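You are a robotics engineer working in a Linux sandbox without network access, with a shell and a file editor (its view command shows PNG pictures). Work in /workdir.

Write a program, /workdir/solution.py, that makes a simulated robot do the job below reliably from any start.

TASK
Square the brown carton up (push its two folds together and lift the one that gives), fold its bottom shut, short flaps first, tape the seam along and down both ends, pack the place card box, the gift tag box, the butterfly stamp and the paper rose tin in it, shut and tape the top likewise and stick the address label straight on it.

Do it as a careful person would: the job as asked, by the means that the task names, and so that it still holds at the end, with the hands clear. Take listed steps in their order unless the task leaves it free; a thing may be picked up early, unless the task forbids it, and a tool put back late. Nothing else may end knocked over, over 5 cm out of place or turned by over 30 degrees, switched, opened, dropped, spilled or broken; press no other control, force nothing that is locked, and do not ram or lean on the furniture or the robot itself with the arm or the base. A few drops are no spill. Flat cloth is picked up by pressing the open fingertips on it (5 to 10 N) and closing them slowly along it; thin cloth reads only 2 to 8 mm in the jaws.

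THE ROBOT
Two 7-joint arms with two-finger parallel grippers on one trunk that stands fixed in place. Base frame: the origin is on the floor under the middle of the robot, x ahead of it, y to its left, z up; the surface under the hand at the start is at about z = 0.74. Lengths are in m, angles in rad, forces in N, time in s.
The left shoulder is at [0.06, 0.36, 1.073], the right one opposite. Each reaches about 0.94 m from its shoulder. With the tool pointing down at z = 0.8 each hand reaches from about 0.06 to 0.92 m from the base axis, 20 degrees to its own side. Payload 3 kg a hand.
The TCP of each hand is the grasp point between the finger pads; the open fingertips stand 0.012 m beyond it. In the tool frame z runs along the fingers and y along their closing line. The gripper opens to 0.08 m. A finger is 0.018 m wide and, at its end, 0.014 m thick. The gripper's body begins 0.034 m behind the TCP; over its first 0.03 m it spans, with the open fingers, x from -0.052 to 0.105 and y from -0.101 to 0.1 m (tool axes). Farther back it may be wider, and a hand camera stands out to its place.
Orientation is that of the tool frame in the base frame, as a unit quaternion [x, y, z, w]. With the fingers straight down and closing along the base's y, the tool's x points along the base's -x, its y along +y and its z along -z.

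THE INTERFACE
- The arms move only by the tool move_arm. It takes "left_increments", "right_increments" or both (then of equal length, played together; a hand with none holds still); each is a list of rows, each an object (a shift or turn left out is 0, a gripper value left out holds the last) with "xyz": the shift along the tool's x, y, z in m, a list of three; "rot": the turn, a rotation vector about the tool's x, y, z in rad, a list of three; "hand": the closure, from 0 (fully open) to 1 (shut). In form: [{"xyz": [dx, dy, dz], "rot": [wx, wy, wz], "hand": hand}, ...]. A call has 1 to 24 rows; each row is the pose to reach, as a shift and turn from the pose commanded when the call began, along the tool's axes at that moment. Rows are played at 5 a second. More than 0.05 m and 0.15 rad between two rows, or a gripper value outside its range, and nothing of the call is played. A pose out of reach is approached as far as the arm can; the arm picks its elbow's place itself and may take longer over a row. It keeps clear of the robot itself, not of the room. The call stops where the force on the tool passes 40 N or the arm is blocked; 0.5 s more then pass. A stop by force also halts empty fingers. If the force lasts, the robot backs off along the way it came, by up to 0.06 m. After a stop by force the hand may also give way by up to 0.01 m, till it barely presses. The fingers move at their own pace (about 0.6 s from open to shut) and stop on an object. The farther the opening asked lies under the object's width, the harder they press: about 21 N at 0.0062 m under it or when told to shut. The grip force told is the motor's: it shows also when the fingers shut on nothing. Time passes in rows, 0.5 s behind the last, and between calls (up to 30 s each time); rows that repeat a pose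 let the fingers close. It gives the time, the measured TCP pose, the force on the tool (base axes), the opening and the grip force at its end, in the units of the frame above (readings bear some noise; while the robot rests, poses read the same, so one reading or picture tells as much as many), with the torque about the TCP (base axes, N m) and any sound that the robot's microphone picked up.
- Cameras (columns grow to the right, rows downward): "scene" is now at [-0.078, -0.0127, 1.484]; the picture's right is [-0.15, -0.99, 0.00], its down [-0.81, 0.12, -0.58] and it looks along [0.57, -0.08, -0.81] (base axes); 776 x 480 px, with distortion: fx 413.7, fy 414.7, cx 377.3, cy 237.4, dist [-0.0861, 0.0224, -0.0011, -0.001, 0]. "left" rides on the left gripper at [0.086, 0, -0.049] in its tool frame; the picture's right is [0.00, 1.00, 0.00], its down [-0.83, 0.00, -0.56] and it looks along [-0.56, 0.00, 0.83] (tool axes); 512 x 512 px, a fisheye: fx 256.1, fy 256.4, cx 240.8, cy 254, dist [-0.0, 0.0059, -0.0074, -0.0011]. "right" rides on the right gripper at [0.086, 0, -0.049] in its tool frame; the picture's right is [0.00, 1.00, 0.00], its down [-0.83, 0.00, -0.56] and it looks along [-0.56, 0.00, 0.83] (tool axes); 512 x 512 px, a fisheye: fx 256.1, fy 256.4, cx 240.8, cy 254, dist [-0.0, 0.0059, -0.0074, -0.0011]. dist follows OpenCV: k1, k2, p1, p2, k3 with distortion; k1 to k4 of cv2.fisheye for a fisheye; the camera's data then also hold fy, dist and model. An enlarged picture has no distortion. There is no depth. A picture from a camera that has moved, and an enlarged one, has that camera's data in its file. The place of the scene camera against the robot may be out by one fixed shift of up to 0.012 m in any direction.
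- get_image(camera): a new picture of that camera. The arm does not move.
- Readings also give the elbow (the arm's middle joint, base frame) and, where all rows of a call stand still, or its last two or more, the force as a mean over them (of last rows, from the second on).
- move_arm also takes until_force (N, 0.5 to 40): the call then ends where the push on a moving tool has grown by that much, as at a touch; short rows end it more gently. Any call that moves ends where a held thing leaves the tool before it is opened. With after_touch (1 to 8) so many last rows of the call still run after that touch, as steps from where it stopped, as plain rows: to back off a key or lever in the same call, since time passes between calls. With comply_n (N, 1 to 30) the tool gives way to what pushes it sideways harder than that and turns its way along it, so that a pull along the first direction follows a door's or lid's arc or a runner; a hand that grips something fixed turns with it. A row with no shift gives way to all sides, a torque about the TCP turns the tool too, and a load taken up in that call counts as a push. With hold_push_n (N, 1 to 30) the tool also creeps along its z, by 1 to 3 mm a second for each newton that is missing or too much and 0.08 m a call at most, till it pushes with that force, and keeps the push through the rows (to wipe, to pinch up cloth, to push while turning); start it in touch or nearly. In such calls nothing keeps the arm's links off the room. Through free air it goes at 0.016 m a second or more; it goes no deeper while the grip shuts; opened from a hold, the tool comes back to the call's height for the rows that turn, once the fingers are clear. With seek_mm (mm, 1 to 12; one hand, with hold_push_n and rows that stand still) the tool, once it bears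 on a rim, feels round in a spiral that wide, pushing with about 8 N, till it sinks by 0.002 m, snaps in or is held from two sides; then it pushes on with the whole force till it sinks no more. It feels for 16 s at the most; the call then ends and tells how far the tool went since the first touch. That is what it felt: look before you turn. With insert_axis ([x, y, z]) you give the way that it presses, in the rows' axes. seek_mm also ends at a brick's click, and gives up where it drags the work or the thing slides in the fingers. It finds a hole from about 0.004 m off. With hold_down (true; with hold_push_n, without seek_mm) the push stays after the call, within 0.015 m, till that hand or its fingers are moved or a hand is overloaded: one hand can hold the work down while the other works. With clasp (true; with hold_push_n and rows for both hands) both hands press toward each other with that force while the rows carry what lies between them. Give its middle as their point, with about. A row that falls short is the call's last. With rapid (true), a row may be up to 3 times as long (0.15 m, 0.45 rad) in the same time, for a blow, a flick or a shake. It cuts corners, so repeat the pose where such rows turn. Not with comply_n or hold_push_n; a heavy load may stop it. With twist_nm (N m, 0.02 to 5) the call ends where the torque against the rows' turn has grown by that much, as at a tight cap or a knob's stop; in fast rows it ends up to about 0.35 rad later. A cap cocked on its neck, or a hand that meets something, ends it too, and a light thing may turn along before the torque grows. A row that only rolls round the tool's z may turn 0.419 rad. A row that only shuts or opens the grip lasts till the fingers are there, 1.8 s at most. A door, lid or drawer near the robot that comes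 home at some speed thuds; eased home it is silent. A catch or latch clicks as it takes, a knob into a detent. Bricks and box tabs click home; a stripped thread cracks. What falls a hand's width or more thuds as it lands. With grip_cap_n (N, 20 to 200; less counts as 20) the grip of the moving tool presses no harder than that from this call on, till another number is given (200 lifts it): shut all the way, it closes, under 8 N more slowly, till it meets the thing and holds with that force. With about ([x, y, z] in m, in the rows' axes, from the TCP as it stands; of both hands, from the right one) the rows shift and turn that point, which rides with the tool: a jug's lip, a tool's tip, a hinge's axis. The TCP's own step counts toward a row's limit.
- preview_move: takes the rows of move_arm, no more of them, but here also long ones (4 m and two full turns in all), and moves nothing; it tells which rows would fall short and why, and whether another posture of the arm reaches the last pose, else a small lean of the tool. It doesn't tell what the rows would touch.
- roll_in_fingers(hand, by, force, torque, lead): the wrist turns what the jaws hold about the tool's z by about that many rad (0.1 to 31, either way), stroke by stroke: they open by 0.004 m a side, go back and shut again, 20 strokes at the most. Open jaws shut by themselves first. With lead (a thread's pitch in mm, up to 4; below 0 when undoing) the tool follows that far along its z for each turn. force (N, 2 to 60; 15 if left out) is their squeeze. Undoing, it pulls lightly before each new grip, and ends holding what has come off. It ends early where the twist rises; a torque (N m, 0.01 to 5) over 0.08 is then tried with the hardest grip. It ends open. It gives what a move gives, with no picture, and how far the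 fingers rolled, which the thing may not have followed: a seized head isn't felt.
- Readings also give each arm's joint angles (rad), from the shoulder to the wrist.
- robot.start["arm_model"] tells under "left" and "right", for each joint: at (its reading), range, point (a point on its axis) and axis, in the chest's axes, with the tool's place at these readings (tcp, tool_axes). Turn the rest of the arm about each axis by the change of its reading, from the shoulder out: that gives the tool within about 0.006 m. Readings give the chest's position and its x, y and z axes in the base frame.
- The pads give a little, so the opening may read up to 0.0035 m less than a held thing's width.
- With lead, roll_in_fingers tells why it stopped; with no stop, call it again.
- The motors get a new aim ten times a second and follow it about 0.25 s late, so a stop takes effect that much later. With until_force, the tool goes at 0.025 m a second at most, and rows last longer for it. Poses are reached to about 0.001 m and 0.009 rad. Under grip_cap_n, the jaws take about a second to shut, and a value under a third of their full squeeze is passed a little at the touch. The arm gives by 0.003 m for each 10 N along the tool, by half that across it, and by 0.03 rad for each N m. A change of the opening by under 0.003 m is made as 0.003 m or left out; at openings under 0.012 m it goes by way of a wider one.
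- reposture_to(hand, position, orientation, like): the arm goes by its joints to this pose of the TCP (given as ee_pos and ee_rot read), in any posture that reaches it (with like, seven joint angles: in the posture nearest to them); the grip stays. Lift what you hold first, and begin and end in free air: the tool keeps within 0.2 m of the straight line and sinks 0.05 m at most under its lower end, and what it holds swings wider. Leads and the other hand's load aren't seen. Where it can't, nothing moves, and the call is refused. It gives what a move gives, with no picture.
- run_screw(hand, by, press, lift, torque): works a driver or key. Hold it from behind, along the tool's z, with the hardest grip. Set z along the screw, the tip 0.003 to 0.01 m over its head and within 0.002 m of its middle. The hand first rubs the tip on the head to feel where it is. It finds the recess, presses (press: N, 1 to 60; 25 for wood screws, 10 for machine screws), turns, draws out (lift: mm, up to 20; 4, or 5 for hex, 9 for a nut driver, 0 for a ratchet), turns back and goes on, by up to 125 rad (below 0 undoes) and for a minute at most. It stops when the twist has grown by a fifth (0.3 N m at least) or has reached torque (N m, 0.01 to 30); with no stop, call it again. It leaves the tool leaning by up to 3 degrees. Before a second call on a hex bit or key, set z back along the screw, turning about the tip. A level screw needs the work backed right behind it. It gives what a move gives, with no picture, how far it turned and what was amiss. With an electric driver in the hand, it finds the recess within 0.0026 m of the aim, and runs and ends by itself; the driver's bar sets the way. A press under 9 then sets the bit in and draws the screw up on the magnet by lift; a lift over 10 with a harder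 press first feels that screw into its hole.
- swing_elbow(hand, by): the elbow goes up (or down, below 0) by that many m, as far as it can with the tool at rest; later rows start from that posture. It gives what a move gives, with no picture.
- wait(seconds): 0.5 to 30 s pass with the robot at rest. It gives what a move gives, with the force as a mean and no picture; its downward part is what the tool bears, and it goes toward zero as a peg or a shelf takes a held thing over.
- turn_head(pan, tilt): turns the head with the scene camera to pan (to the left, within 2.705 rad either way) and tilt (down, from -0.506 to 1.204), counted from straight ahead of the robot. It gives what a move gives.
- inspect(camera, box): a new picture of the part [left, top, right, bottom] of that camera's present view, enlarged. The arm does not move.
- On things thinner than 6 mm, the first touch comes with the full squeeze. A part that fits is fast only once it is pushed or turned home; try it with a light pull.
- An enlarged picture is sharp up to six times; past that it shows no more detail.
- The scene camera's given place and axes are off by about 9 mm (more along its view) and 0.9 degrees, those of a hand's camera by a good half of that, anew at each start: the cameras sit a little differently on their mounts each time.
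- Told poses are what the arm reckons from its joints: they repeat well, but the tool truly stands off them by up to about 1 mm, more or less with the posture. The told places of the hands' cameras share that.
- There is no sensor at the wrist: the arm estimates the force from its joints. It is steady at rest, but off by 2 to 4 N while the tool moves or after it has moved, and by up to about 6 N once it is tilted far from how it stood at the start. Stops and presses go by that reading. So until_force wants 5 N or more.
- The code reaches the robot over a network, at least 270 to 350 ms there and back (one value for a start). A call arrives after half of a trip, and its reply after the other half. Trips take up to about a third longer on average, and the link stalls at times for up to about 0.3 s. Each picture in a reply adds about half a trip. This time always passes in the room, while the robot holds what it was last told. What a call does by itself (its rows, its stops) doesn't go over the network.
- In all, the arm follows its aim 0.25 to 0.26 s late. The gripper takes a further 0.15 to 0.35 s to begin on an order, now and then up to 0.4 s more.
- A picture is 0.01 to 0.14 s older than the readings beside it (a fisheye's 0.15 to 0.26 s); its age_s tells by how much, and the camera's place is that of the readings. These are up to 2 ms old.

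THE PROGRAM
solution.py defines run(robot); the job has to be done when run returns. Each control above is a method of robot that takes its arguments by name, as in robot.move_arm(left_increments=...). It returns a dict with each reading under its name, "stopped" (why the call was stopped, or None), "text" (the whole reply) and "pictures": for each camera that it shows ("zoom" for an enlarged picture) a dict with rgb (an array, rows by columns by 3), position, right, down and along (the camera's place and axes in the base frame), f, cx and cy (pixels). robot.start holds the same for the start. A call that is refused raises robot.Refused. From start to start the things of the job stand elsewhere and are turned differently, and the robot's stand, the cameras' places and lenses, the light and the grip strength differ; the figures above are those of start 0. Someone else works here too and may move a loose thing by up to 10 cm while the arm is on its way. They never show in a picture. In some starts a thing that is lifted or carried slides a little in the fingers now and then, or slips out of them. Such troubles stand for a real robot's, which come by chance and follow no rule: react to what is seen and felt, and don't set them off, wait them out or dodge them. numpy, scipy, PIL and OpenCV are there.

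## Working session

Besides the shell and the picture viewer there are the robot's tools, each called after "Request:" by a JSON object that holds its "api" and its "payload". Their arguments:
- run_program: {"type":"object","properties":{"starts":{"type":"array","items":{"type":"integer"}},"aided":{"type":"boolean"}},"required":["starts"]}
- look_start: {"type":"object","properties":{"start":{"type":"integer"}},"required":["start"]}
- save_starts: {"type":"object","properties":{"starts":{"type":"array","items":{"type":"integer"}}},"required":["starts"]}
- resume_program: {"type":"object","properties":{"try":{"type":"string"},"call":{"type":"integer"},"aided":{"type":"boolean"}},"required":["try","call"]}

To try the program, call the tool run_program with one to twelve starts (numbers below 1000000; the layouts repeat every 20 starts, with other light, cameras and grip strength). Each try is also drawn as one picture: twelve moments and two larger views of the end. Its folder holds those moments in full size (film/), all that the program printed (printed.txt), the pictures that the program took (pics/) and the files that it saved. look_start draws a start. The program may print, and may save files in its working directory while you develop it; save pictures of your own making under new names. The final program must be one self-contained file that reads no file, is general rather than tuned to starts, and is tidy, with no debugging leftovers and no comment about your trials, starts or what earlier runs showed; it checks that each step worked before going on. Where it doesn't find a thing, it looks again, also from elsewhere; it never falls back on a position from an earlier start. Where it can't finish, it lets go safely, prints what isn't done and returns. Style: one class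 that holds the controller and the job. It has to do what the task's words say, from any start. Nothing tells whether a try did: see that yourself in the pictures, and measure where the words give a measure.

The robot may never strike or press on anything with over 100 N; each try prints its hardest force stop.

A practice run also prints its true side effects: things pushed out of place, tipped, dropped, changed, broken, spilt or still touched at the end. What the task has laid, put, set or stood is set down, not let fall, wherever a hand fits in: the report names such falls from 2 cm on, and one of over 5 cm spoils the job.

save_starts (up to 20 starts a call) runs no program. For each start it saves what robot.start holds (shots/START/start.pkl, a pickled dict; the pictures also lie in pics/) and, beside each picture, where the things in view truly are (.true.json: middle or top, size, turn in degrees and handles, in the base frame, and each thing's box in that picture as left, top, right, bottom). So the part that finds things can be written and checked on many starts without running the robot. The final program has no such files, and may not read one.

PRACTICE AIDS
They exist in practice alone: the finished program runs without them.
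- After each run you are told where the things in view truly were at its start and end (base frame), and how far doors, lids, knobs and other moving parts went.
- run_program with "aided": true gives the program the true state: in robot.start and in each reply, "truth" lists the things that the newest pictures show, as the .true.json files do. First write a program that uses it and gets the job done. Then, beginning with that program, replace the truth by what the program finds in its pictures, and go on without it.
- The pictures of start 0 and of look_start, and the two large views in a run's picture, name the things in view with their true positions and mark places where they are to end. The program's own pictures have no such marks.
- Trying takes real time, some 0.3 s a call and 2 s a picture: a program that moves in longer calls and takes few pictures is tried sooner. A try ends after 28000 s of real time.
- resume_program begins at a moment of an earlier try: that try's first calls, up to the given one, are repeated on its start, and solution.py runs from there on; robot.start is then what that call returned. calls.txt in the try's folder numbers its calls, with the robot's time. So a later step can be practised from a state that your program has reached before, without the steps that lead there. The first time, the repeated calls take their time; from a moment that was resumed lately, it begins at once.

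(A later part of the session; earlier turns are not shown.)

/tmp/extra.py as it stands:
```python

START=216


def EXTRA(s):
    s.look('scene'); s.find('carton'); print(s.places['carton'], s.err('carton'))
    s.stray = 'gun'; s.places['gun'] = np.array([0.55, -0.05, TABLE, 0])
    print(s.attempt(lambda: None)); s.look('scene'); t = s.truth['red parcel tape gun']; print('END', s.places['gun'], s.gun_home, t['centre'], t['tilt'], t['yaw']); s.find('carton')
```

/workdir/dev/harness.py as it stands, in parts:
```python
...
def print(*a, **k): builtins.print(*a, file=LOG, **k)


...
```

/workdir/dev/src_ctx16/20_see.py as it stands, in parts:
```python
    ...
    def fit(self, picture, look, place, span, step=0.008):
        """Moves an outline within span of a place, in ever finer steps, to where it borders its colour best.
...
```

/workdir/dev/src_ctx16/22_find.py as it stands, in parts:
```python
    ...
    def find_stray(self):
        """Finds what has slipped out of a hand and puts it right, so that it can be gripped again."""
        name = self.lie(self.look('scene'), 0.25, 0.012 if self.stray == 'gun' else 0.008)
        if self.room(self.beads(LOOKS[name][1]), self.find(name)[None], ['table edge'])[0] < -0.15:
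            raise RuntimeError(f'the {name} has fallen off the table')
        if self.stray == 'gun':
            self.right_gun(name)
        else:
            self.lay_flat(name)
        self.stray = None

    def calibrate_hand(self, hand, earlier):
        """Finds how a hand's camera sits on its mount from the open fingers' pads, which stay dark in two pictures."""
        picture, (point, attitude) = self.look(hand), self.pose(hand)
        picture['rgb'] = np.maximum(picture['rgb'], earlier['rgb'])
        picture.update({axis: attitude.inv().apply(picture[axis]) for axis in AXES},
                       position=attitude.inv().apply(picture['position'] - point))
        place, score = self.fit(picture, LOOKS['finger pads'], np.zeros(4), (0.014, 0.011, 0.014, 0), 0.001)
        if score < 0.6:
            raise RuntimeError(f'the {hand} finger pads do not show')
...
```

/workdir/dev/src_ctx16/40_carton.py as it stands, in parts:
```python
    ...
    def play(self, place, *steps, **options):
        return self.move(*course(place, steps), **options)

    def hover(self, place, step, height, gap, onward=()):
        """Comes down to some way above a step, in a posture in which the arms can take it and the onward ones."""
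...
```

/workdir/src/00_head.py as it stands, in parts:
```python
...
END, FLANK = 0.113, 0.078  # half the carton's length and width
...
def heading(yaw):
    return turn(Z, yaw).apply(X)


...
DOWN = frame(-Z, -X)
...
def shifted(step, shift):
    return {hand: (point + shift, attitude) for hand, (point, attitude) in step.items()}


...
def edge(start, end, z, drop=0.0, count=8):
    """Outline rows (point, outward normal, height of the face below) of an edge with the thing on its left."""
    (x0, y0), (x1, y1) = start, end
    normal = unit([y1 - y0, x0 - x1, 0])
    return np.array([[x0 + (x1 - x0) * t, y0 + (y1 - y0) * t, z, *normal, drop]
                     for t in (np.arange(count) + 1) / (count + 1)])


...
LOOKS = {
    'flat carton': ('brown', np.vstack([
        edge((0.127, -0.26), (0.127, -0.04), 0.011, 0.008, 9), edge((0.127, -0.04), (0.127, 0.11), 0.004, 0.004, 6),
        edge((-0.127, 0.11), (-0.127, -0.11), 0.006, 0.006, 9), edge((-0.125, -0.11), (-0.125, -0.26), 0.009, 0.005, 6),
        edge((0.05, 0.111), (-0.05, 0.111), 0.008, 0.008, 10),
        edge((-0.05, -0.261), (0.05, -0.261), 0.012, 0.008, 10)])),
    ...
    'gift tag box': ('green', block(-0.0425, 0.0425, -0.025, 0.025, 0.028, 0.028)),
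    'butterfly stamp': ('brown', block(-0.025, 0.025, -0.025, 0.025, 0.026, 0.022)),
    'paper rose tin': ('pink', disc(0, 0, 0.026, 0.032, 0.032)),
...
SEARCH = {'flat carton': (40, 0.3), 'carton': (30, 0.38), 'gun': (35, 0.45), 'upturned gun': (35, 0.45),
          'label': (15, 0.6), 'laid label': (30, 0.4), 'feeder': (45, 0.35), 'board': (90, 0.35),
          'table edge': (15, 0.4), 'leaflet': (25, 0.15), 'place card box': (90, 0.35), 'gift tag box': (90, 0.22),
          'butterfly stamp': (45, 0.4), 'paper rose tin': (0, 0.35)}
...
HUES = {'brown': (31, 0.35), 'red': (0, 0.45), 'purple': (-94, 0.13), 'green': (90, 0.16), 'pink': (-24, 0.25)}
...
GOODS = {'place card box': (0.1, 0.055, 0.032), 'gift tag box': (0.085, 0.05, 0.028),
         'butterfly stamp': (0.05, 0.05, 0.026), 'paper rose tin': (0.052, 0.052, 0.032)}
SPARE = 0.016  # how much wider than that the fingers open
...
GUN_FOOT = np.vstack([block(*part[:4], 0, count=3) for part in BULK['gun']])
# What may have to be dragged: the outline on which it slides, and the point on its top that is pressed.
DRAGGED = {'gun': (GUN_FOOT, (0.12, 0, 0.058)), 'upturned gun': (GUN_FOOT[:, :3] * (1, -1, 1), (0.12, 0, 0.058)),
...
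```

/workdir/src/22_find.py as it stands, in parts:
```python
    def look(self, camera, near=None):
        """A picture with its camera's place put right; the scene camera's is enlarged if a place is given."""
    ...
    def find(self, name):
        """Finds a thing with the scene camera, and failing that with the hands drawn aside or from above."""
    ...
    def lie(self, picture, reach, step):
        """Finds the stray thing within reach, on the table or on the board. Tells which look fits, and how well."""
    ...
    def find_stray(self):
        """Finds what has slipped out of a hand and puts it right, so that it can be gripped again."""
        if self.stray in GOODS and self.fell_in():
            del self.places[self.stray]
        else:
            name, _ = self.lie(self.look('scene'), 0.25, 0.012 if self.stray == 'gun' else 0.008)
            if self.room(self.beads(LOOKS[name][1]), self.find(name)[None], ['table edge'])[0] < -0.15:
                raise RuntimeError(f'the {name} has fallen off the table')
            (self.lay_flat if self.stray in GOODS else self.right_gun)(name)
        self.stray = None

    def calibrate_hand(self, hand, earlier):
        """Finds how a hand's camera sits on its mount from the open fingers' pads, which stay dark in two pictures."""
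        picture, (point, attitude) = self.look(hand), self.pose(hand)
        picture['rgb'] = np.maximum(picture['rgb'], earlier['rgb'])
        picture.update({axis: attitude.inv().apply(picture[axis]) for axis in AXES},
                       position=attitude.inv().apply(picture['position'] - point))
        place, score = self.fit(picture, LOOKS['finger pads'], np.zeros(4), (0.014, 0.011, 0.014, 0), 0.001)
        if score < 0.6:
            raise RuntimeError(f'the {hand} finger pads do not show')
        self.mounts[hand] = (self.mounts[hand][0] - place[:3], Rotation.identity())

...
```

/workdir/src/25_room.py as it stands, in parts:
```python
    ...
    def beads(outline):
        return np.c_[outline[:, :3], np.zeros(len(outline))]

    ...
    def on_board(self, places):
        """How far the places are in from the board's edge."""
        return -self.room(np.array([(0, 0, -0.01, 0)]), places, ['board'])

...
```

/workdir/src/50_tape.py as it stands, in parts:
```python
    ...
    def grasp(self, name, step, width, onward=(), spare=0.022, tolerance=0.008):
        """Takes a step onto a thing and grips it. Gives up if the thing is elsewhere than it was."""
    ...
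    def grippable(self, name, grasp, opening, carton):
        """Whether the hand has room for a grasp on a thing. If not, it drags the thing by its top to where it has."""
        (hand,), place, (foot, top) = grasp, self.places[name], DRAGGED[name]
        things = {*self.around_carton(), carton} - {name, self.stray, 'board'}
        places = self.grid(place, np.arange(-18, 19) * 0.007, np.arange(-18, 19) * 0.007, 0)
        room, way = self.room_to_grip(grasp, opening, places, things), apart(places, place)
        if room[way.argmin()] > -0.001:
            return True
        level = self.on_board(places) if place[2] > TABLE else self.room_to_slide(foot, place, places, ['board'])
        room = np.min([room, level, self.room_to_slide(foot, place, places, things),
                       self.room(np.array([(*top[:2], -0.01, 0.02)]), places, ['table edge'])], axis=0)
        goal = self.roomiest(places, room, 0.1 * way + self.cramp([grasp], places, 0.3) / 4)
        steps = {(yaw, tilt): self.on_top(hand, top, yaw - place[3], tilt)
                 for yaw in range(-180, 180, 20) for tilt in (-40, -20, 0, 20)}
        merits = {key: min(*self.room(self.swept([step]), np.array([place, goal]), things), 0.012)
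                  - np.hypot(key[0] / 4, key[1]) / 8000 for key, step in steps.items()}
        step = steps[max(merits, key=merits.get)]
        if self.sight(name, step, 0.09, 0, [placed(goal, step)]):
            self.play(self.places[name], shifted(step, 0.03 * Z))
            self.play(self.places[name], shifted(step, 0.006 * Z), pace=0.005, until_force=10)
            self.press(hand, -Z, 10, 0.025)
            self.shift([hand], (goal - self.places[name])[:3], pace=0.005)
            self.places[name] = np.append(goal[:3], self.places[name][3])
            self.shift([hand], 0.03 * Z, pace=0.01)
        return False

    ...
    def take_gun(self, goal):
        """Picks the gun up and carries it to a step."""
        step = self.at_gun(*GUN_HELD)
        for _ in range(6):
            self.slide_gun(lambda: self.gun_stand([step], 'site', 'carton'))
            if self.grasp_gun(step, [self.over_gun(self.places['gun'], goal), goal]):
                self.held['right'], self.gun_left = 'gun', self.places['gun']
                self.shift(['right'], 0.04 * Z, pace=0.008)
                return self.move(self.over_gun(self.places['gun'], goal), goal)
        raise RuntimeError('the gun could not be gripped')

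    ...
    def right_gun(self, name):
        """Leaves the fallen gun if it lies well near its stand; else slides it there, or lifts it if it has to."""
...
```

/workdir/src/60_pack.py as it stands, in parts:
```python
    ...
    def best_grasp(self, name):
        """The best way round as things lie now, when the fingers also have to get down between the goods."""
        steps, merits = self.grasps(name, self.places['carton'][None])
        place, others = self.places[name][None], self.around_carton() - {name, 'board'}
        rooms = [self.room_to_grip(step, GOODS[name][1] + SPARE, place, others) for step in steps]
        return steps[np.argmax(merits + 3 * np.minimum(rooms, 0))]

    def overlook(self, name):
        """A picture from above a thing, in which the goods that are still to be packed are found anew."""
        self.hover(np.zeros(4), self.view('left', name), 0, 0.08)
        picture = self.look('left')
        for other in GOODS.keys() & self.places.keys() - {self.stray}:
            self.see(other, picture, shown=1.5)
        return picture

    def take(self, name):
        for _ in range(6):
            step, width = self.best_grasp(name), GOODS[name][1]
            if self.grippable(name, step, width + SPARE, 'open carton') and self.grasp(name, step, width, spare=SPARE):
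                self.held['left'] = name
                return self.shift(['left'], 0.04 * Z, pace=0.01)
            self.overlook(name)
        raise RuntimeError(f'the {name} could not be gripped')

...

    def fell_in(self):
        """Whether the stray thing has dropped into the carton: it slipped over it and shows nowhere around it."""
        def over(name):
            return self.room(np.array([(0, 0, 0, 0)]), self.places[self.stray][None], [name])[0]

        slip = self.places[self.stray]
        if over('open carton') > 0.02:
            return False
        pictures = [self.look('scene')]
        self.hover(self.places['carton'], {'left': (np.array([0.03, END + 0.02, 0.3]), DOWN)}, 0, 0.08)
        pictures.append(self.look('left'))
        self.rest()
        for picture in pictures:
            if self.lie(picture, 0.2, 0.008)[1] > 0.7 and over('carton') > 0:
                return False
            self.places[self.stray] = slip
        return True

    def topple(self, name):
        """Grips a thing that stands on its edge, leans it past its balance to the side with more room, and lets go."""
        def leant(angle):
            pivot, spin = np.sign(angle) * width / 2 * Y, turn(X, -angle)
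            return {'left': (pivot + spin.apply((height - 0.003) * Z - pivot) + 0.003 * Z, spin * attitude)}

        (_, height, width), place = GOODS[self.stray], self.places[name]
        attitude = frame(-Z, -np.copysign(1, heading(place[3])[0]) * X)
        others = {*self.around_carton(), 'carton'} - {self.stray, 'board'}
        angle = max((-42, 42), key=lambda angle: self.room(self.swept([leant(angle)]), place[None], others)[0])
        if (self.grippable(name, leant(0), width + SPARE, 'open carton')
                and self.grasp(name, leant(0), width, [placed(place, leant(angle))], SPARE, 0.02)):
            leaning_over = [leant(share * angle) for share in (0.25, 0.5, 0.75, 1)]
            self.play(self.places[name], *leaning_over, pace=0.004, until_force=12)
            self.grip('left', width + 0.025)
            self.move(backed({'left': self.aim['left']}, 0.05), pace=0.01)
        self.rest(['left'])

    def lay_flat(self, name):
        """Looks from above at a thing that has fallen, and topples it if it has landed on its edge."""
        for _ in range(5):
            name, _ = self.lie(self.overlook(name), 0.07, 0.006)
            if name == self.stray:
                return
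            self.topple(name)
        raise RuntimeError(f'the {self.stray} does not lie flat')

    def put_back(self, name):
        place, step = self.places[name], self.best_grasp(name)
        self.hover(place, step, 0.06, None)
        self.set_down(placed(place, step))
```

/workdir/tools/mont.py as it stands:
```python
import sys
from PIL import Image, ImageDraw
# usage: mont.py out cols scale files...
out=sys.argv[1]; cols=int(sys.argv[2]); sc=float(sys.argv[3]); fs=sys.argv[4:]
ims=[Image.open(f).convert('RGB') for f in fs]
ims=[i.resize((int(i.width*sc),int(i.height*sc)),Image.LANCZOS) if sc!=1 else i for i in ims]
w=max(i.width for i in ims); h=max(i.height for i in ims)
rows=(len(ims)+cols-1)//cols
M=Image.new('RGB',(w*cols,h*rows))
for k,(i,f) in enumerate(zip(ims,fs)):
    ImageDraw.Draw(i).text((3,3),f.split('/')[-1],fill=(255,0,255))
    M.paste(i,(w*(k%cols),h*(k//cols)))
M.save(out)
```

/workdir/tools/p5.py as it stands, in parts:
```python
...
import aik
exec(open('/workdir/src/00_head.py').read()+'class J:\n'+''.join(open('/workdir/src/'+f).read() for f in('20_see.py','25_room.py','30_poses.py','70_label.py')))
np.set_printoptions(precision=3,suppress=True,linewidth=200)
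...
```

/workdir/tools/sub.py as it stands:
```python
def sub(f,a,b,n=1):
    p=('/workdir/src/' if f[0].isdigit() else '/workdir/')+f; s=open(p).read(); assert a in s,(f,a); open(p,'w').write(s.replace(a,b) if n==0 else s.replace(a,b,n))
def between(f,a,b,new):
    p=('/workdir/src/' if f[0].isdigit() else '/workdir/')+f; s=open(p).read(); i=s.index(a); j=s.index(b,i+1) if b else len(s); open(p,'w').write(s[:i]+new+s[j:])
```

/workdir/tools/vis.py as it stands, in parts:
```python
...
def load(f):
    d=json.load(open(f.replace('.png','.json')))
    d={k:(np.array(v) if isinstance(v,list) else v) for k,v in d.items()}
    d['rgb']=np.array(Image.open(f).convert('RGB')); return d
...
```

```bash
cd /workdir; cat src/20_see.py | sed -n '1,84p'; python3 - <<'E'
import pickle,glob
for st,tag in ((220,'dgi'),(220,'dbu'),(223,'dgi'),(234,'dbu'),(225,'dbu'),(236,'dgi'),(238,'dpa'),(231,'dpl')):
    d='runs/108_start%d'%st; c=pickle.load(open(glob.glob(d+'/**/state_%s.pkl'%tag,recursive=True)[0],'rb'))[1]
    f=[p for p in sorted(glob.glob(d+'/pics/*_left.png')) if int(p.split('/')[-1].split('_')[0])>c][0]; print(f,end=' ')
E
```

```text
    # ------------------------------------------------------------------ seeing

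    @staticmethod
    def project(picture, points):
        """Columns and rows at which points of the base frame show."""
        rays = points - picture['position']
        x, y, z = (rays @ picture[axis] for axis in AXES)
        k = picture.get('dist')
        if picture.get('model') == 'fisheye':
            r = np.hypot(x, y) + 1e-9
            t = np.arctan2(r, z)
            t2 = t * t
            gain = t * (1 + t2 * (k[0] + t2 * (k[1] + t2 * (k[2] + t2 * k[3])))) / r
            x, y = x * gain, y * gain
        else:
            x, y = x / np.maximum(z, 1e-3), y / np.maximum(z, 1e-3)
            if k is not None:
                r2 = np.minimum(x * x + y * y, 2.0)
                gain = 1 + r2 * (k[0] + r2 * (k[1] + r2 * k[4]))
                x, y = (x * gain + 2 * k[2] * x * y + k[3] * (r2 + 2 * x * x),
                        y * gain + k[2] * (r2 + 2 * y * y) + 2 * k[3] * x * y)
        return np.array([picture['cx'] + picture['f'] * x, picture['cy'] + picture.get('fy', picture['f']) * y])

    def sample(self, picture, image, points):
        columns, rows = self.project(picture, points)
        return map_coordinates(image, [rows, columns], order=1, mode='nearest')

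    def white_of(self, picture):
        """The colour that the table has in this picture."""
        grid = np.array([[x, y, TABLE] for x in np.arange(0.35, 0.85, 0.01) for y in np.arange(-0.7, 0.7, 0.01)])
        columns, rows = np.round(self.project(picture, grid)).astype(int)
        height, width = picture['rgb'].shape[:2]
        seen = (columns >= 0) & (columns < width) & (rows >= 0) & (rows < height)
        pixels = picture['rgb'][rows[seen], columns[seen]].astype(np.float32)
        pixels = pixels[(pixels.max(1) < 252) & (pixels.min(1) > 0.72 * pixels.max(1))]
        return np.median(pixels[pixels.sum(1) >= np.median(pixels.sum(1))], axis=0)

    @staticmethod
    def layer(picture, colour):
        """An image that rises by about 1 across the border of a patch of that colour."""
        rgb = cv2.GaussianBlur(picture['rgb'].astype(np.float32), (0, 0), 0.7) / picture['white']
        value = rgb.mean(2)
        if colour in ('light', 'dark'):
            light = np.log(value + 0.25) / 0.6
            return cv2.morphologyEx(light, cv2.MORPH_CLOSE, np.ones((5, 5))) if colour == 'light' else -light
        hue, saturation = HUES[colour]
        red, green, blue = np.moveaxis(rgb, 2, 0)
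        chroma = (red - (green + blue) / 2 + 0.866j * (green - blue)) * np.exp(-1j * np.radians(hue)) / (value + 0.1)
        return np.clip((chroma.real - 1.6 * np.abs(chroma.imag)) / saturation, 0, 1)

    def fit(self, picture, look, place, span, step=0.008):
        """Moves an outline within span of a place, in ever finer steps, to where it borders its colour best.

        Returns that place and the share of the outline that the picture bears out."""
        colour, outline = look
        image, rim = self.layer(picture, colour), self.places.get('table edge')
        place, span = np.array(place, float), np.array(span, float)
        radius = np.hypot(outline[:, 0], outline[:, 1]).max()
        pixel = np.linalg.norm(place[:3] + outline[:, :3].mean(0) - picture['position']) / picture['f']
        slack = max(min(step, 0.005), pixel)

        def scores(places, depth):
            spin = np.exp(1j * np.radians(places[:, 3:]))
            points = (outline[:, 0] + 1j * outline[:, 1]) * spin + places[:, :1] + 1j * places[:, 1:2]
            normals = (outline[:, 3] + 1j * outline[:, 4]) * spin
            facing = ((complex(*picture['position'][:2]) - points) / normals).real > 0
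            points = np.dstack([points.real, points.imag, outline[:, 2] - facing * outline[:, 6] + places[:, 2:3]])
            normals = depth * np.dstack([normals.real, normals.imag, outline[:, 5] + 0 * normals.real])
            rise = self.sample(picture, image, points - normals) - self.sample(picture, image, points + normals)
            if colour == 'brown' and rim is not None:  # the table's front is brown as well
                rise *= (points + normals - rim[:3]) @ heading(rim[3]) > 0.002
            return np.clip(rise, -1, 1).mean(1)

        while step > 0.0002:
            steps = np.array([step, step, step, np.degrees(step / radius)])
            axes = [np.arange(-n, n + 1) * s for n, s in zip(np.ceil(span / steps - 1e-6), steps)]
            places = place + np.stack(np.meshgrid(*axes), -1).reshape(-1, 4)
            batches = np.array_split(places, len(places) // 4000 + 1)
            depths = {max(0.8 * step, pixel), max(0.8 * step, slack)}
            totals = np.concatenate([sum(scores(batch, depth) for depth in depths) for batch in batches])
            place = places[totals.argmax()]
            span, step = np.where(span > 0, 1.5 * steps, 0), step / 2
        return place, scores(place[None], max(0.003, 2 * pixel))[0]

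runs/108_start220/pics/354_left.png runs/108_start220/pics/381_left.png runs/108_start223/pics/341_left.png runs/108_start234/pics/381_left.png runs/108_start225/pics/383_left.png runs/108_start236/pics/385_left.png runs/108_start238/pics/446_left.png runs/108_start231/pics/315_left.png 
```

```bash
cd /workdir; python3 tools/mont.py /tmp/m.png 4 0.9 runs/108_start220/pics/354_left.png runs/108_start220/pics/381_left.png runs/108_start223/pics/341_left.png runs/108_start234/pics/381_left.png runs/108_start225/pics/383_left.png runs/108_start236/pics/385_left.png runs/108_start238/pics/446_left.png runs/108_start231/pics/315_left.png
```

```text
(no output)
```

View /tmp/m.png

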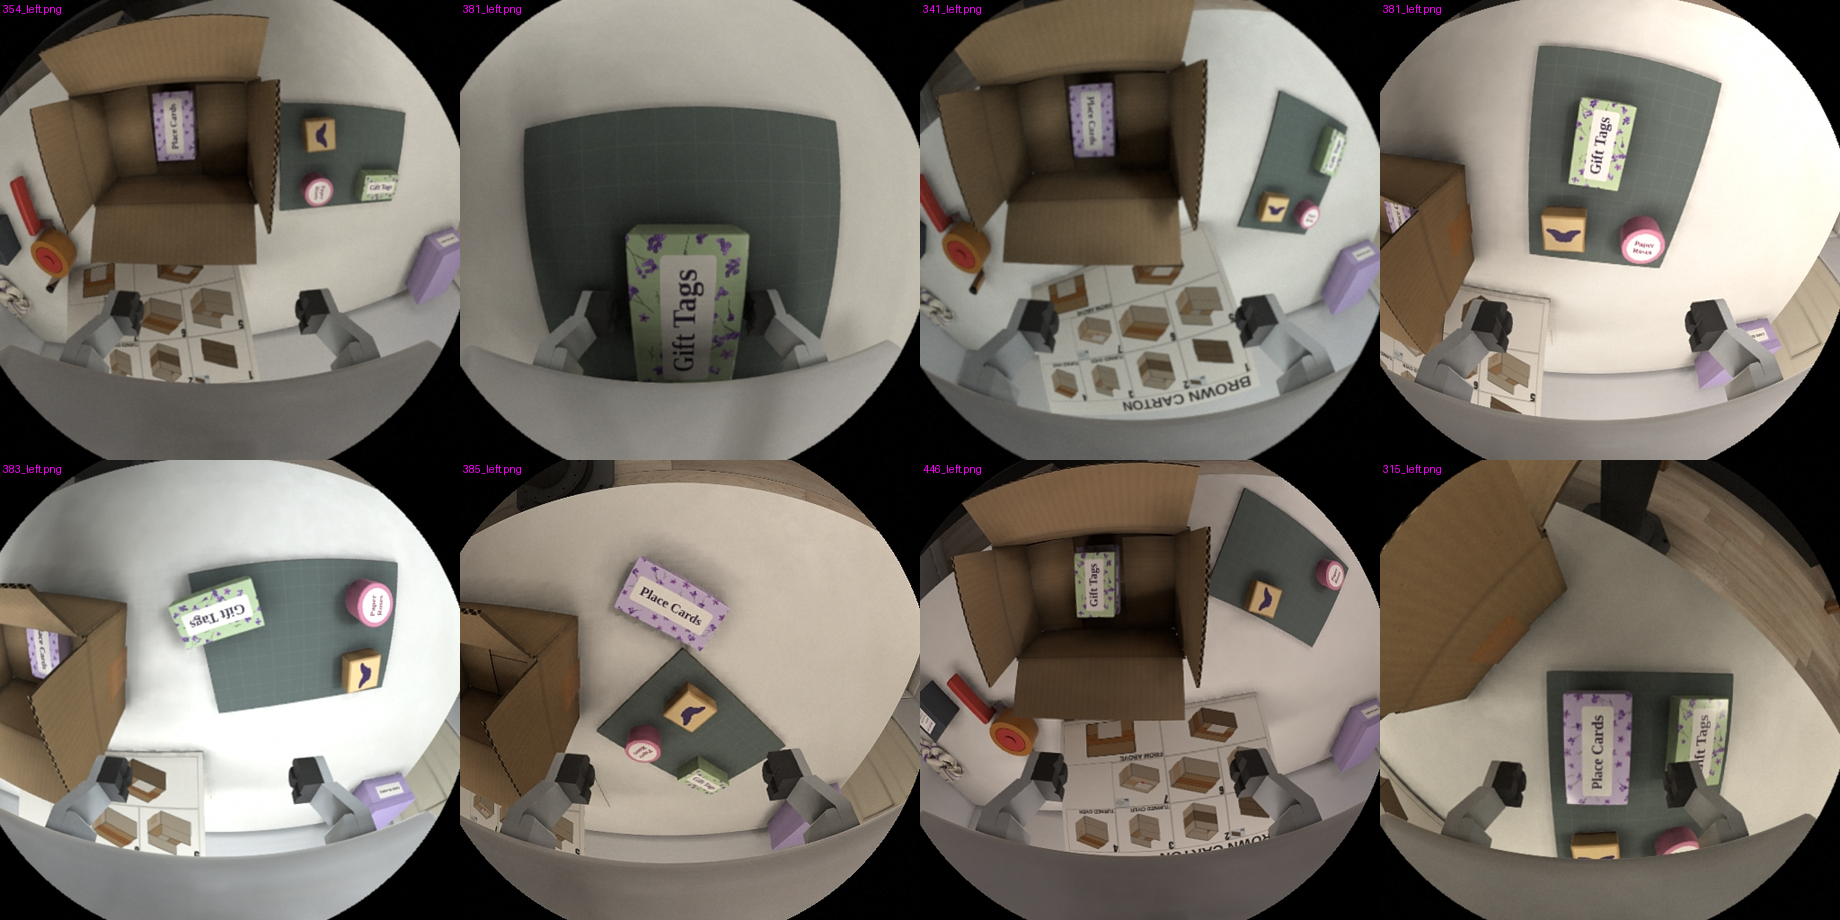

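```bash
cd /workdir; python3 - <<'E' > /tmp/list.txt
import glob
for d in sorted(glob.glob('runs/108_start*')):
    P=sorted(glob.glob(d+'/pics/*.png'),key=lambda p:int(p.split('/')[-1].split('_')[0])); K=[p.split('_')[-1][:-4] for p in P]
    print(d[-3:],*[P[i+3] for i in range(len(P)-3) if K[i:i+4]==['left','scene','scene','left']])
E
cut -c1-400 /tmp/list.txt | sed 's#runs/108_start[0-9]*/pics/##g'
```

```text
220 360_left.png 400_left.png 430_left.png
223 347_left.png 378_left.png 437_left.png
225 353_left.png 430_left.png
227 349_left.png
231 362_left.png
234 351_left.png 426_left.png
236
238 496_left.png
```

```bash
cd /workdir; p() { echo runs/108_start$1/pics/$2_left.png; }; python3 tools/mont.py /tmp/m.png 4 0.9 $(p 220 400) $(p 220 430) $(p 223 378) $(p 234 426) $(p 225 430) $(p 238 496) $(p 231 362) $(ls runs/108_start236/pics/*_left.png | tail -8 | head -1)
```

```text
(no output)
```

View /tmp/m.png

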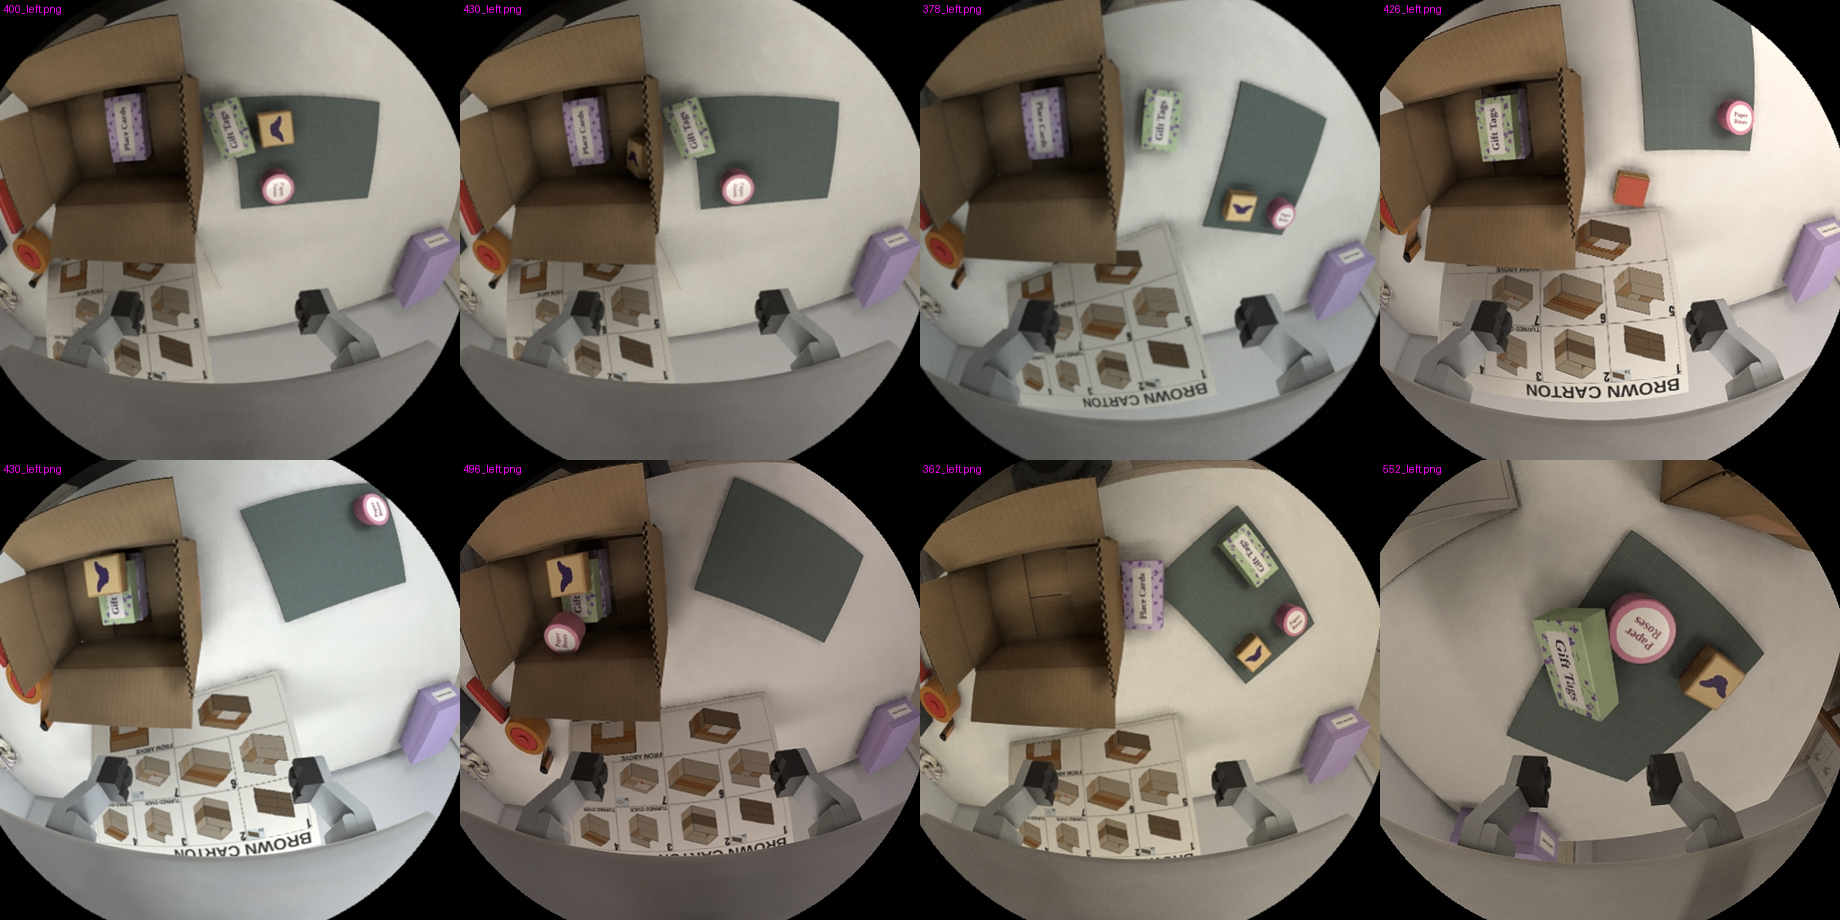

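```bash
cd /workdir; cat tools/off.py; python3 - <<'E'
exec(open('/workdir/tools/sub.py').read())
between('20_see.py',"        hue, saturation = HUES[colour]","    def fit(",'''        red, green, blue = np.moveaxis(rgb, 2, 0)
        chroma = (red - (green + blue) / 2 + 0.866j * (green - blue)) / (value + 0.1)
        tints = [chroma * np.exp(-1j * np.radians(hue)) / saturation for hue, saturation in map(HUES.get, colour.split())]
        return np.clip(np.max([tint.real - 1.6 * np.abs(tint.imag) for tint in tints], axis=0), 0, 1)

''')
sub('20_see.py','''        tints = [chroma * np.exp(-1j * np.radians(hue)) / saturation for hue, saturation in map(HUES.get, colour.split())]''','''        tints = [chroma * np.exp(-1j * np.radians(hue)) / full for hue, full in map(HUES.get, colour.split())]''')
sub('20_see.py',"across the border of a patch of that colour.","across the border of a patch of that colour, or of those colours.")
sub('20_see.py',"if colour == 'brown' and rim","if 'brown' in colour and rim")
sub('00_head.py',"'butterfly stamp': ('brown', block","'butterfly stamp': ('brown red', block")
between('60_pack.py','    def fell_in','    def topple','''    def shows_outside(self):
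        """Whether the stray thing shows on the table around where it slipped, from afar or from above."""
        slip, carton = self.places[self.stray], self.places['carton']
        for camera in ('scene', 'left'):
            if camera == 'left':
                beside = max((slip - carton)[:3] @ heading(carton[3] + 90), END + 0.03)
                self.hover(carton, {'left': (np.array([0.03, beside, 0.3]), DOWN)}, 0, 0.08)
            _, score = self.lie(self.look(camera), 0.25, 0.008)
            room = self.room(UNDERFOOT, self.places[self.stray][None], ['carton', 'leaflet', 'table edge'])[0]
            if score > 1.5 * SEARCH[self.stray][1] and room > 0:
                return True
            self.places[self.stray] = slip
        return False

''')
between('22_find.py',"        if self.stray in GOODS and self.fell_in():","    def calibrate_hand",'''        if self.stray == 'gun':
            name, _ = self.lie(self.look('scene'), 0.25, 0.012)
            if self.room(self.beads(LOOKS[name][1]), self.find(name)[None], ['table edge'])[0] < -0.15:
                raise RuntimeError('the gun has fallen off the table')
            self.right_gun(name)
        elif self.shows_outside():
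            self.lay_flat()
        elif self.room(UNDERFOOT, self.places[self.stray][None], ['open carton'])[0] < 0.01:
            del self.places[self.stray]  # it slipped over the carton and has dropped in
        else:
            raise RuntimeError(f'the {self.stray} is not to be seen')
        self.stray = None

''')
sub('00_head.py','''# What may have to be dragged''','''UNDERFOOT = np.array([(0, 0, -0.01, 0)])  # a point below a thing's middle, which lies inside whatever it stands on
# What may have to be dragged''')
sub('25_room.py',"-self.room(np.array([(0, 0, -0.01, 0)]), places, ['board'])","-self.room(UNDERFOOT, places, ['board'])")
between('60_pack.py','    def lay_flat','    def put_back','''    def lay_flat(self):
        """Looks from above at the stray thing, and topples it if it has landed on its edge."""
        for failures in range(6):
            name, _ = self.lie(self.overlook(self.stray), 0.07, 0.006)
            if name == self.stray:
                return
            self.topple(name, failures)
        raise RuntimeError(f'the {self.stray} does not lie flat')

''')
sub('60_pack.py','def topple(self, name):','def topple(self, name, failures):')
sub('60_pack.py',"self.grippable(name, leant(0), width + SPARE, 'open carton')","self.grippable(name, leant(0), width + SPARE * (1 + failures), 'open carton')")
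between('60_pack.py','    def take(','                self.held','''    def take(self, name):
        """Grips a thing and lifts it. The more often that fails, the more room is made around it."""
        for failures in range(6):
            step, width = self.best_grasp(name), GOODS[name][1]
            if (self.grippable(name, step, width + SPARE * (1 + failures / 2), 'open carton')
                    and self.grasp(name, step, width, spare=SPARE)):
''')
sub('50_tape.py','for tilt in (-40, -20, 0, 20)}','for tilt in (-55, -40, -20, 0, 20, 35)}')
sub('50_tape.py','''            self.play(self.places[name], shifted(step, 0.03 * Z))
''','')
E
cat > /tmp/o.py <<'E'
import sys; sys.argv=['x']
exec(open('/workdir/tools/off.py').read())
for d in sorted(glob.glob('/workdir/runs/108_start*')):
    P=sorted(glob.glob(d+'/pics/*.png'),key=lambda p:int(p.split('/')[-1].split('_')[0])); K=[p.split('_')[-1][:-4] for p in P]
    print(d[-3:], [ (P[i].split('/')[-1]) for i in range(len(P)-3) if K[i:i+3]==['left','scene','scene']], [l.split()[1][:2] for l in open(d+'/log.txt') if l.startswith('DROP')])
E
python3 /tmp/o.py
```

```text
import sys,glob,json,pickle,time
from PIL import Image
exec(''.join(open(f).read() for f in sorted(glob.glob('/workdir/src/*.py'))))
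np.set_printoptions(precision=3,suppress=True,linewidth=200)
def packer(run,stage):
    s=CartonPacker.__new__(CartonPacker); s.held={}; s.shapes=[]; s.dir=glob.glob('/workdir/runs/%s*'%run)[0]
    d,_,s.truth=pickle.load(open(s.dir+'/state_%s.pkl'%stage,'rb')); s.__dict__.update(d); return s
def picture(s,name,camera='scene',attitude=None):
    f=glob.glob(s.dir+'/pics/%s*.png'%name)[0]; p=json.load(open(f[:-4]+'.json')); p={k:np.array(v) if isinstance(v,list) else v for k,v in p.items()}
    p['rgb']=np.array(Image.open(f).convert('RGB')); shift,spin=s.mounts[camera]
    if camera!='scene':
        M=np.c_[p['right'],p['down'],p['along']]@np.linalg.inv(np.array([[0,1,0],[-.83,0,-.56],[-.56,0,.83]]).T); shift=M@shift; p['attitude']=Rotation.from_matrix(M)
    p['position']=p['position']+shift; p.update({a:spin.apply(p[a]) for a in AXES}); p['white']=s.whites[camera]; return p
def draw(s,p,pts,im=None,col=(0,255,0)):
    im=p['rgb'].copy() if im is None else im
    for c,r in s.project(p,pts).T: cv2.circle(im,(int(round(c)),int(round(r))),1,col,-1)
    return im
def save(ims,cols=2,sc=1):
    ims=[cv2.resize(i,None,fx=sc,fy=sc,interpolation=cv2.INTER_AREA) for i in ims]; h=max(i.shape[0] for i in ims); w=max(i.shape[1] for i in ims)
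    M=np.zeros((h*-(-len(ims)//cols),w*cols,3),np.uint8)
    for k,i in enumerate(ims): M[k//cols*h:k//cols*h+i.shape[0],k%cols*w:k%cols*w+i.shape[1]]=i
    Image.fromarray(M).save('/tmp/m.png')
def fk(arms,h,q):
    arm=arms[h]; spin,shift,pts=np.eye(3),np.array([0,0,1.073]),[]
    for point,axis,a in zip(arm['point'],arm['axis'],np.array(q)-arm['at']):
        pts.append(shift+spin@point); spin=spin@Rotation.from_rotvec(a*unit(axis)).as_matrix(); shift=pts[-1]-spin@point
    return shift+spin@arm['tcp'],Rotation.from_matrix(spin@np.transpose(arm['tool_axes'])),np.array(pts)
220 ['354_left.png', '394_left.png', '424_left.png', '453_left.png'] ['pl', 'gi', 'bu', 'pa']
223 ['341_left.png', '371_left.png', '402_left.png', '426_left.png', '461_left.png'] ['pl', 'gi', 'bu', 'pa']
225 ['347_left.png', '376_left.png', '424_left.png', '453_left.png'] ['pl', 'gi', 'bu', 'pa']
227 ['343_left.png', '372_left.png', '431_left.png', '475_left.png'] ['pl', 'gi', 'bu', 'pa']
231 ['356_left.png'] ['pl']
234 ['345_left.png', '374_left.png', '420_left.png', '449_left.png'] ['pl', 'gi', 'bu', 'pa']
236 ['349_left.png', '425_left.png', '473_left.png', '527_left.png'] ['pl', 'gi']
238 ['337_left.png', '400_left.png', '446_left.png', '490_left.png'] ['pl', 'gi', 'bu', 'pa']
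```

```bash
cd /workdir && ls src && wc -l src/* && python3 tools/build.py final && python3 -m py_compile solution.py && awk 'length>120' solution.py | head; ls tools dev | head -100
```

```text
00_head.py
10_move.py
20_see.py
22_find.py
25_room.py
30_poses.py
40_carton.py
50_tape.py
60_pack.py
70_label.py
90_run.py
  278 src/00_head.py
  235 src/10_move.py
   84 src/20_see.py
  173 src/22_find.py
   75 src/25_room.py
  139 src/30_poses.py
  249 src/40_carton.py
  251 src/50_tape.py
  105 src/60_pack.py
   76 src/70_label.py
   73 src/90_run.py
 1738 total
dev:
base.py
e1.py
e10.py
e11.py
e12.py
e13.py
e14.py
e15.py
e16.py
e17.py
e18.py
e19.py
e2.py
e20.py
e21.py
e22.py
e23.py
e24.py
e25.py
e26.py
e27.py
e28.py
e3.py
e30.py
e31.py
e32.py
e4.py
e5.py
e6.py
e7.py
e8.py
e9.py
final_a.py
gun.py
harness.py
src_ctx11
src_ctx12
src_ctx13
src_ctx14
src_ctx15
src_ctx16
src_ctx9
via.py
x1.py
x2.py
x3.py
x30.py
x31.py
x32.py
x33.py
x34.py
x35.py
x36.py
x37.py
x38.py
x39.py
x4.py
x5.py

tools:
aik.py
b.sh
brief.sh
build.py
cmp.py
j2.py
j3.py
j4.py
jl.py
jv.py
kin.py
ksim.py
last.sh
lay.py
lay2.py
layouts.pkl
lee.py
lee2.py
lim.py
mont.py
off.py
out.sh
p1.py
p10.py
p11.py
p12.py
p13.py
p14.py
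p15.py
p16.py
p17.py
p18.py
p19.py
p2.py
p20.py
p21.py
p3.py
p4.py
p5.py
```

```bash
cd /workdir && cat src/60_pack.py 2>/dev/null || cat src/60_pack*
```

```text
    # ------------------------------------------------------------------ the goods

    def grasps(self, name, cartons):
        """The ways round in which a thing can be gripped, and their merits with the open carton at each of the places.

        What counts is room for the hand, reach, and little turning on the way to the carton."""
        (length, width, _), place, steps, merits = GOODS[name], self.places[name], [], []
        for yaw in range(0, 360, 180 if length > width else 90 if SEARCH[name][0] else 15):
            steps.append(placed(np.array([0, 0, 0, yaw]), self.at_goods(name)))
            step = placed(place, steps[-1])
            hand = self.swept([step, backed(step, 0.04)])
            room = np.minimum(self.room_left('open carton', cartons, hand),
                              self.room(hand, np.zeros((1, 4)), ['leaflet']))
            stretch = max(np.linalg.norm(wrist('left', step['left'])) - 0.76, 0)
            merits.append(np.minimum(room, 0.02) - abs(wrap(place[3] + yaw - 165)) / 20000 - stretch)
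        return steps, np.array(merits)

    def best_grasp(self, name):
        """The best way round as things lie now, when the fingers also have to get down between the goods."""
        steps, merits = self.grasps(name, self.places['carton'][None])
        place, others = self.places[name][None], self.around_carton() - {name, 'board'}
        rooms = [self.room_to_grip(step, GOODS[name][1] + SPARE, place, others) for step in steps]
        return steps[np.argmax(merits + 3 * np.minimum(rooms, 0))]

    def overlook(self, name):
        """A picture from above a thing, in which the goods that are still to be packed are found anew."""
        self.hover(np.zeros(4), self.view('left', name), 0, 0.08)
        picture = self.look('left')
        for other in GOODS.keys() & self.places.keys() - {self.stray}:
            self.see(other, picture, shown=1.5)
        return picture

    def take(self, name):
        """Grips a thing and lifts it. The more often that fails, the more room is made around it."""
        for failures in range(6):
            step, width = self.best_grasp(name), GOODS[name][1]
            if (self.grippable(name, step, width + SPARE * (1 + failures / 2), 'open carton')
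                    and self.grasp(name, step, width, spare=SPARE)):
                self.held['left'] = name
                return self.shift(['left'], 0.04 * Z, pace=0.01)
            self.overlook(name)
        raise RuntimeError(f'the {name} could not be gripped')

    def set_down(self, step):
        """Lowers what the left hand carries until it stands, at about this step, and lets go."""
        self.move(shifted(step, 0.025 * Z), pace=0.015)
        self.move(shifted(step, -0.002 * Z), pace=0.002, until_force=6)
        self.grip('left', GOODS[self.held.pop('left')][1] + 0.012)
        self.shift(['left'], 0.03 * Z, pace=0.01)
        self.rise(['left'])

    def pack(self, name):
        if name in self.places:
            _, _, x, z = STOWAGE[name]
            stowed = placed(np.array([x, 0, z, 180]), self.at_goods(name))
            self.take(name)
            self.set_down(placed(self.approach('carton', stowed, 0.2 - z, None), stowed))
            del self.places[name]

    def shows_outside(self):
        """Whether the stray thing shows on the table around where it slipped, from afar or from above."""
        slip, carton = self.places[self.stray], self.places['carton']
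        for camera in ('scene', 'left'):
            if camera == 'left':
                beside = max((slip - carton)[:3] @ heading(carton[3] + 90), END + 0.03)
                self.hover(carton, {'left': (np.array([0.03, beside, 0.3]), DOWN)}, 0, 0.08)
            _, score = self.lie(self.look(camera), 0.25, 0.008)
            room = self.room(UNDERFOOT, self.places[self.stray][None], ['carton', 'leaflet', 'table edge'])[0]
            if score > 1.5 * SEARCH[self.stray][1] and room > 0:
                return True
            self.places[self.stray] = slip
        return False

    def topple(self, name, failures):
        """Grips a thing that stands on its edge, leans it past its balance to the side with more room, and lets go."""
        def leant(angle):
            pivot, spin = np.sign(angle) * width / 2 * Y, turn(X, -angle)
            return {'left': (pivot + spin.apply((height - 0.003) * Z - pivot) + 0.003 * Z, spin * attitude)}

        (_, height, width), place = GOODS[self.stray], self.places[name]
        attitude = frame(-Z, -np.copysign(1, heading(place[3])[0]) * X)
        others = {*self.around_carton(), 'carton'} - {self.stray, 'board'}
        angle = max((-42, 42), key=lambda angle: self.room(self.swept([leant(angle)]), place[None], others)[0])
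        if (self.grippable(name, leant(0), width + SPARE * (1 + failures), 'open carton')
                and self.grasp(name, leant(0), width, [placed(place, leant(angle))], SPARE, 0.02)):
            leaning_over = [leant(share * angle) for share in (0.25, 0.5, 0.75, 1)]
            self.play(self.places[name], *leaning_over, pace=0.004, until_force=12)
            self.grip('left', width + 0.025)
            self.move(backed({'left': self.aim['left']}, 0.05), pace=0.01)
        self.rest(['left'])

    def lay_flat(self):
        """Looks from above at the stray thing, and topples it if it has landed on its edge."""
        for failures in range(6):
            name, _ = self.lie(self.overlook(self.stray), 0.07, 0.006)
            if name == self.stray:
                return
            self.topple(name, failures)
        raise RuntimeError(f'the {self.stray} does not lie flat')

    def put_back(self, name):
        place, step = self.places[name], self.best_grasp(name)
        self.hover(place, step, 0.06, None)
        self.set_down(placed(place, step))
```

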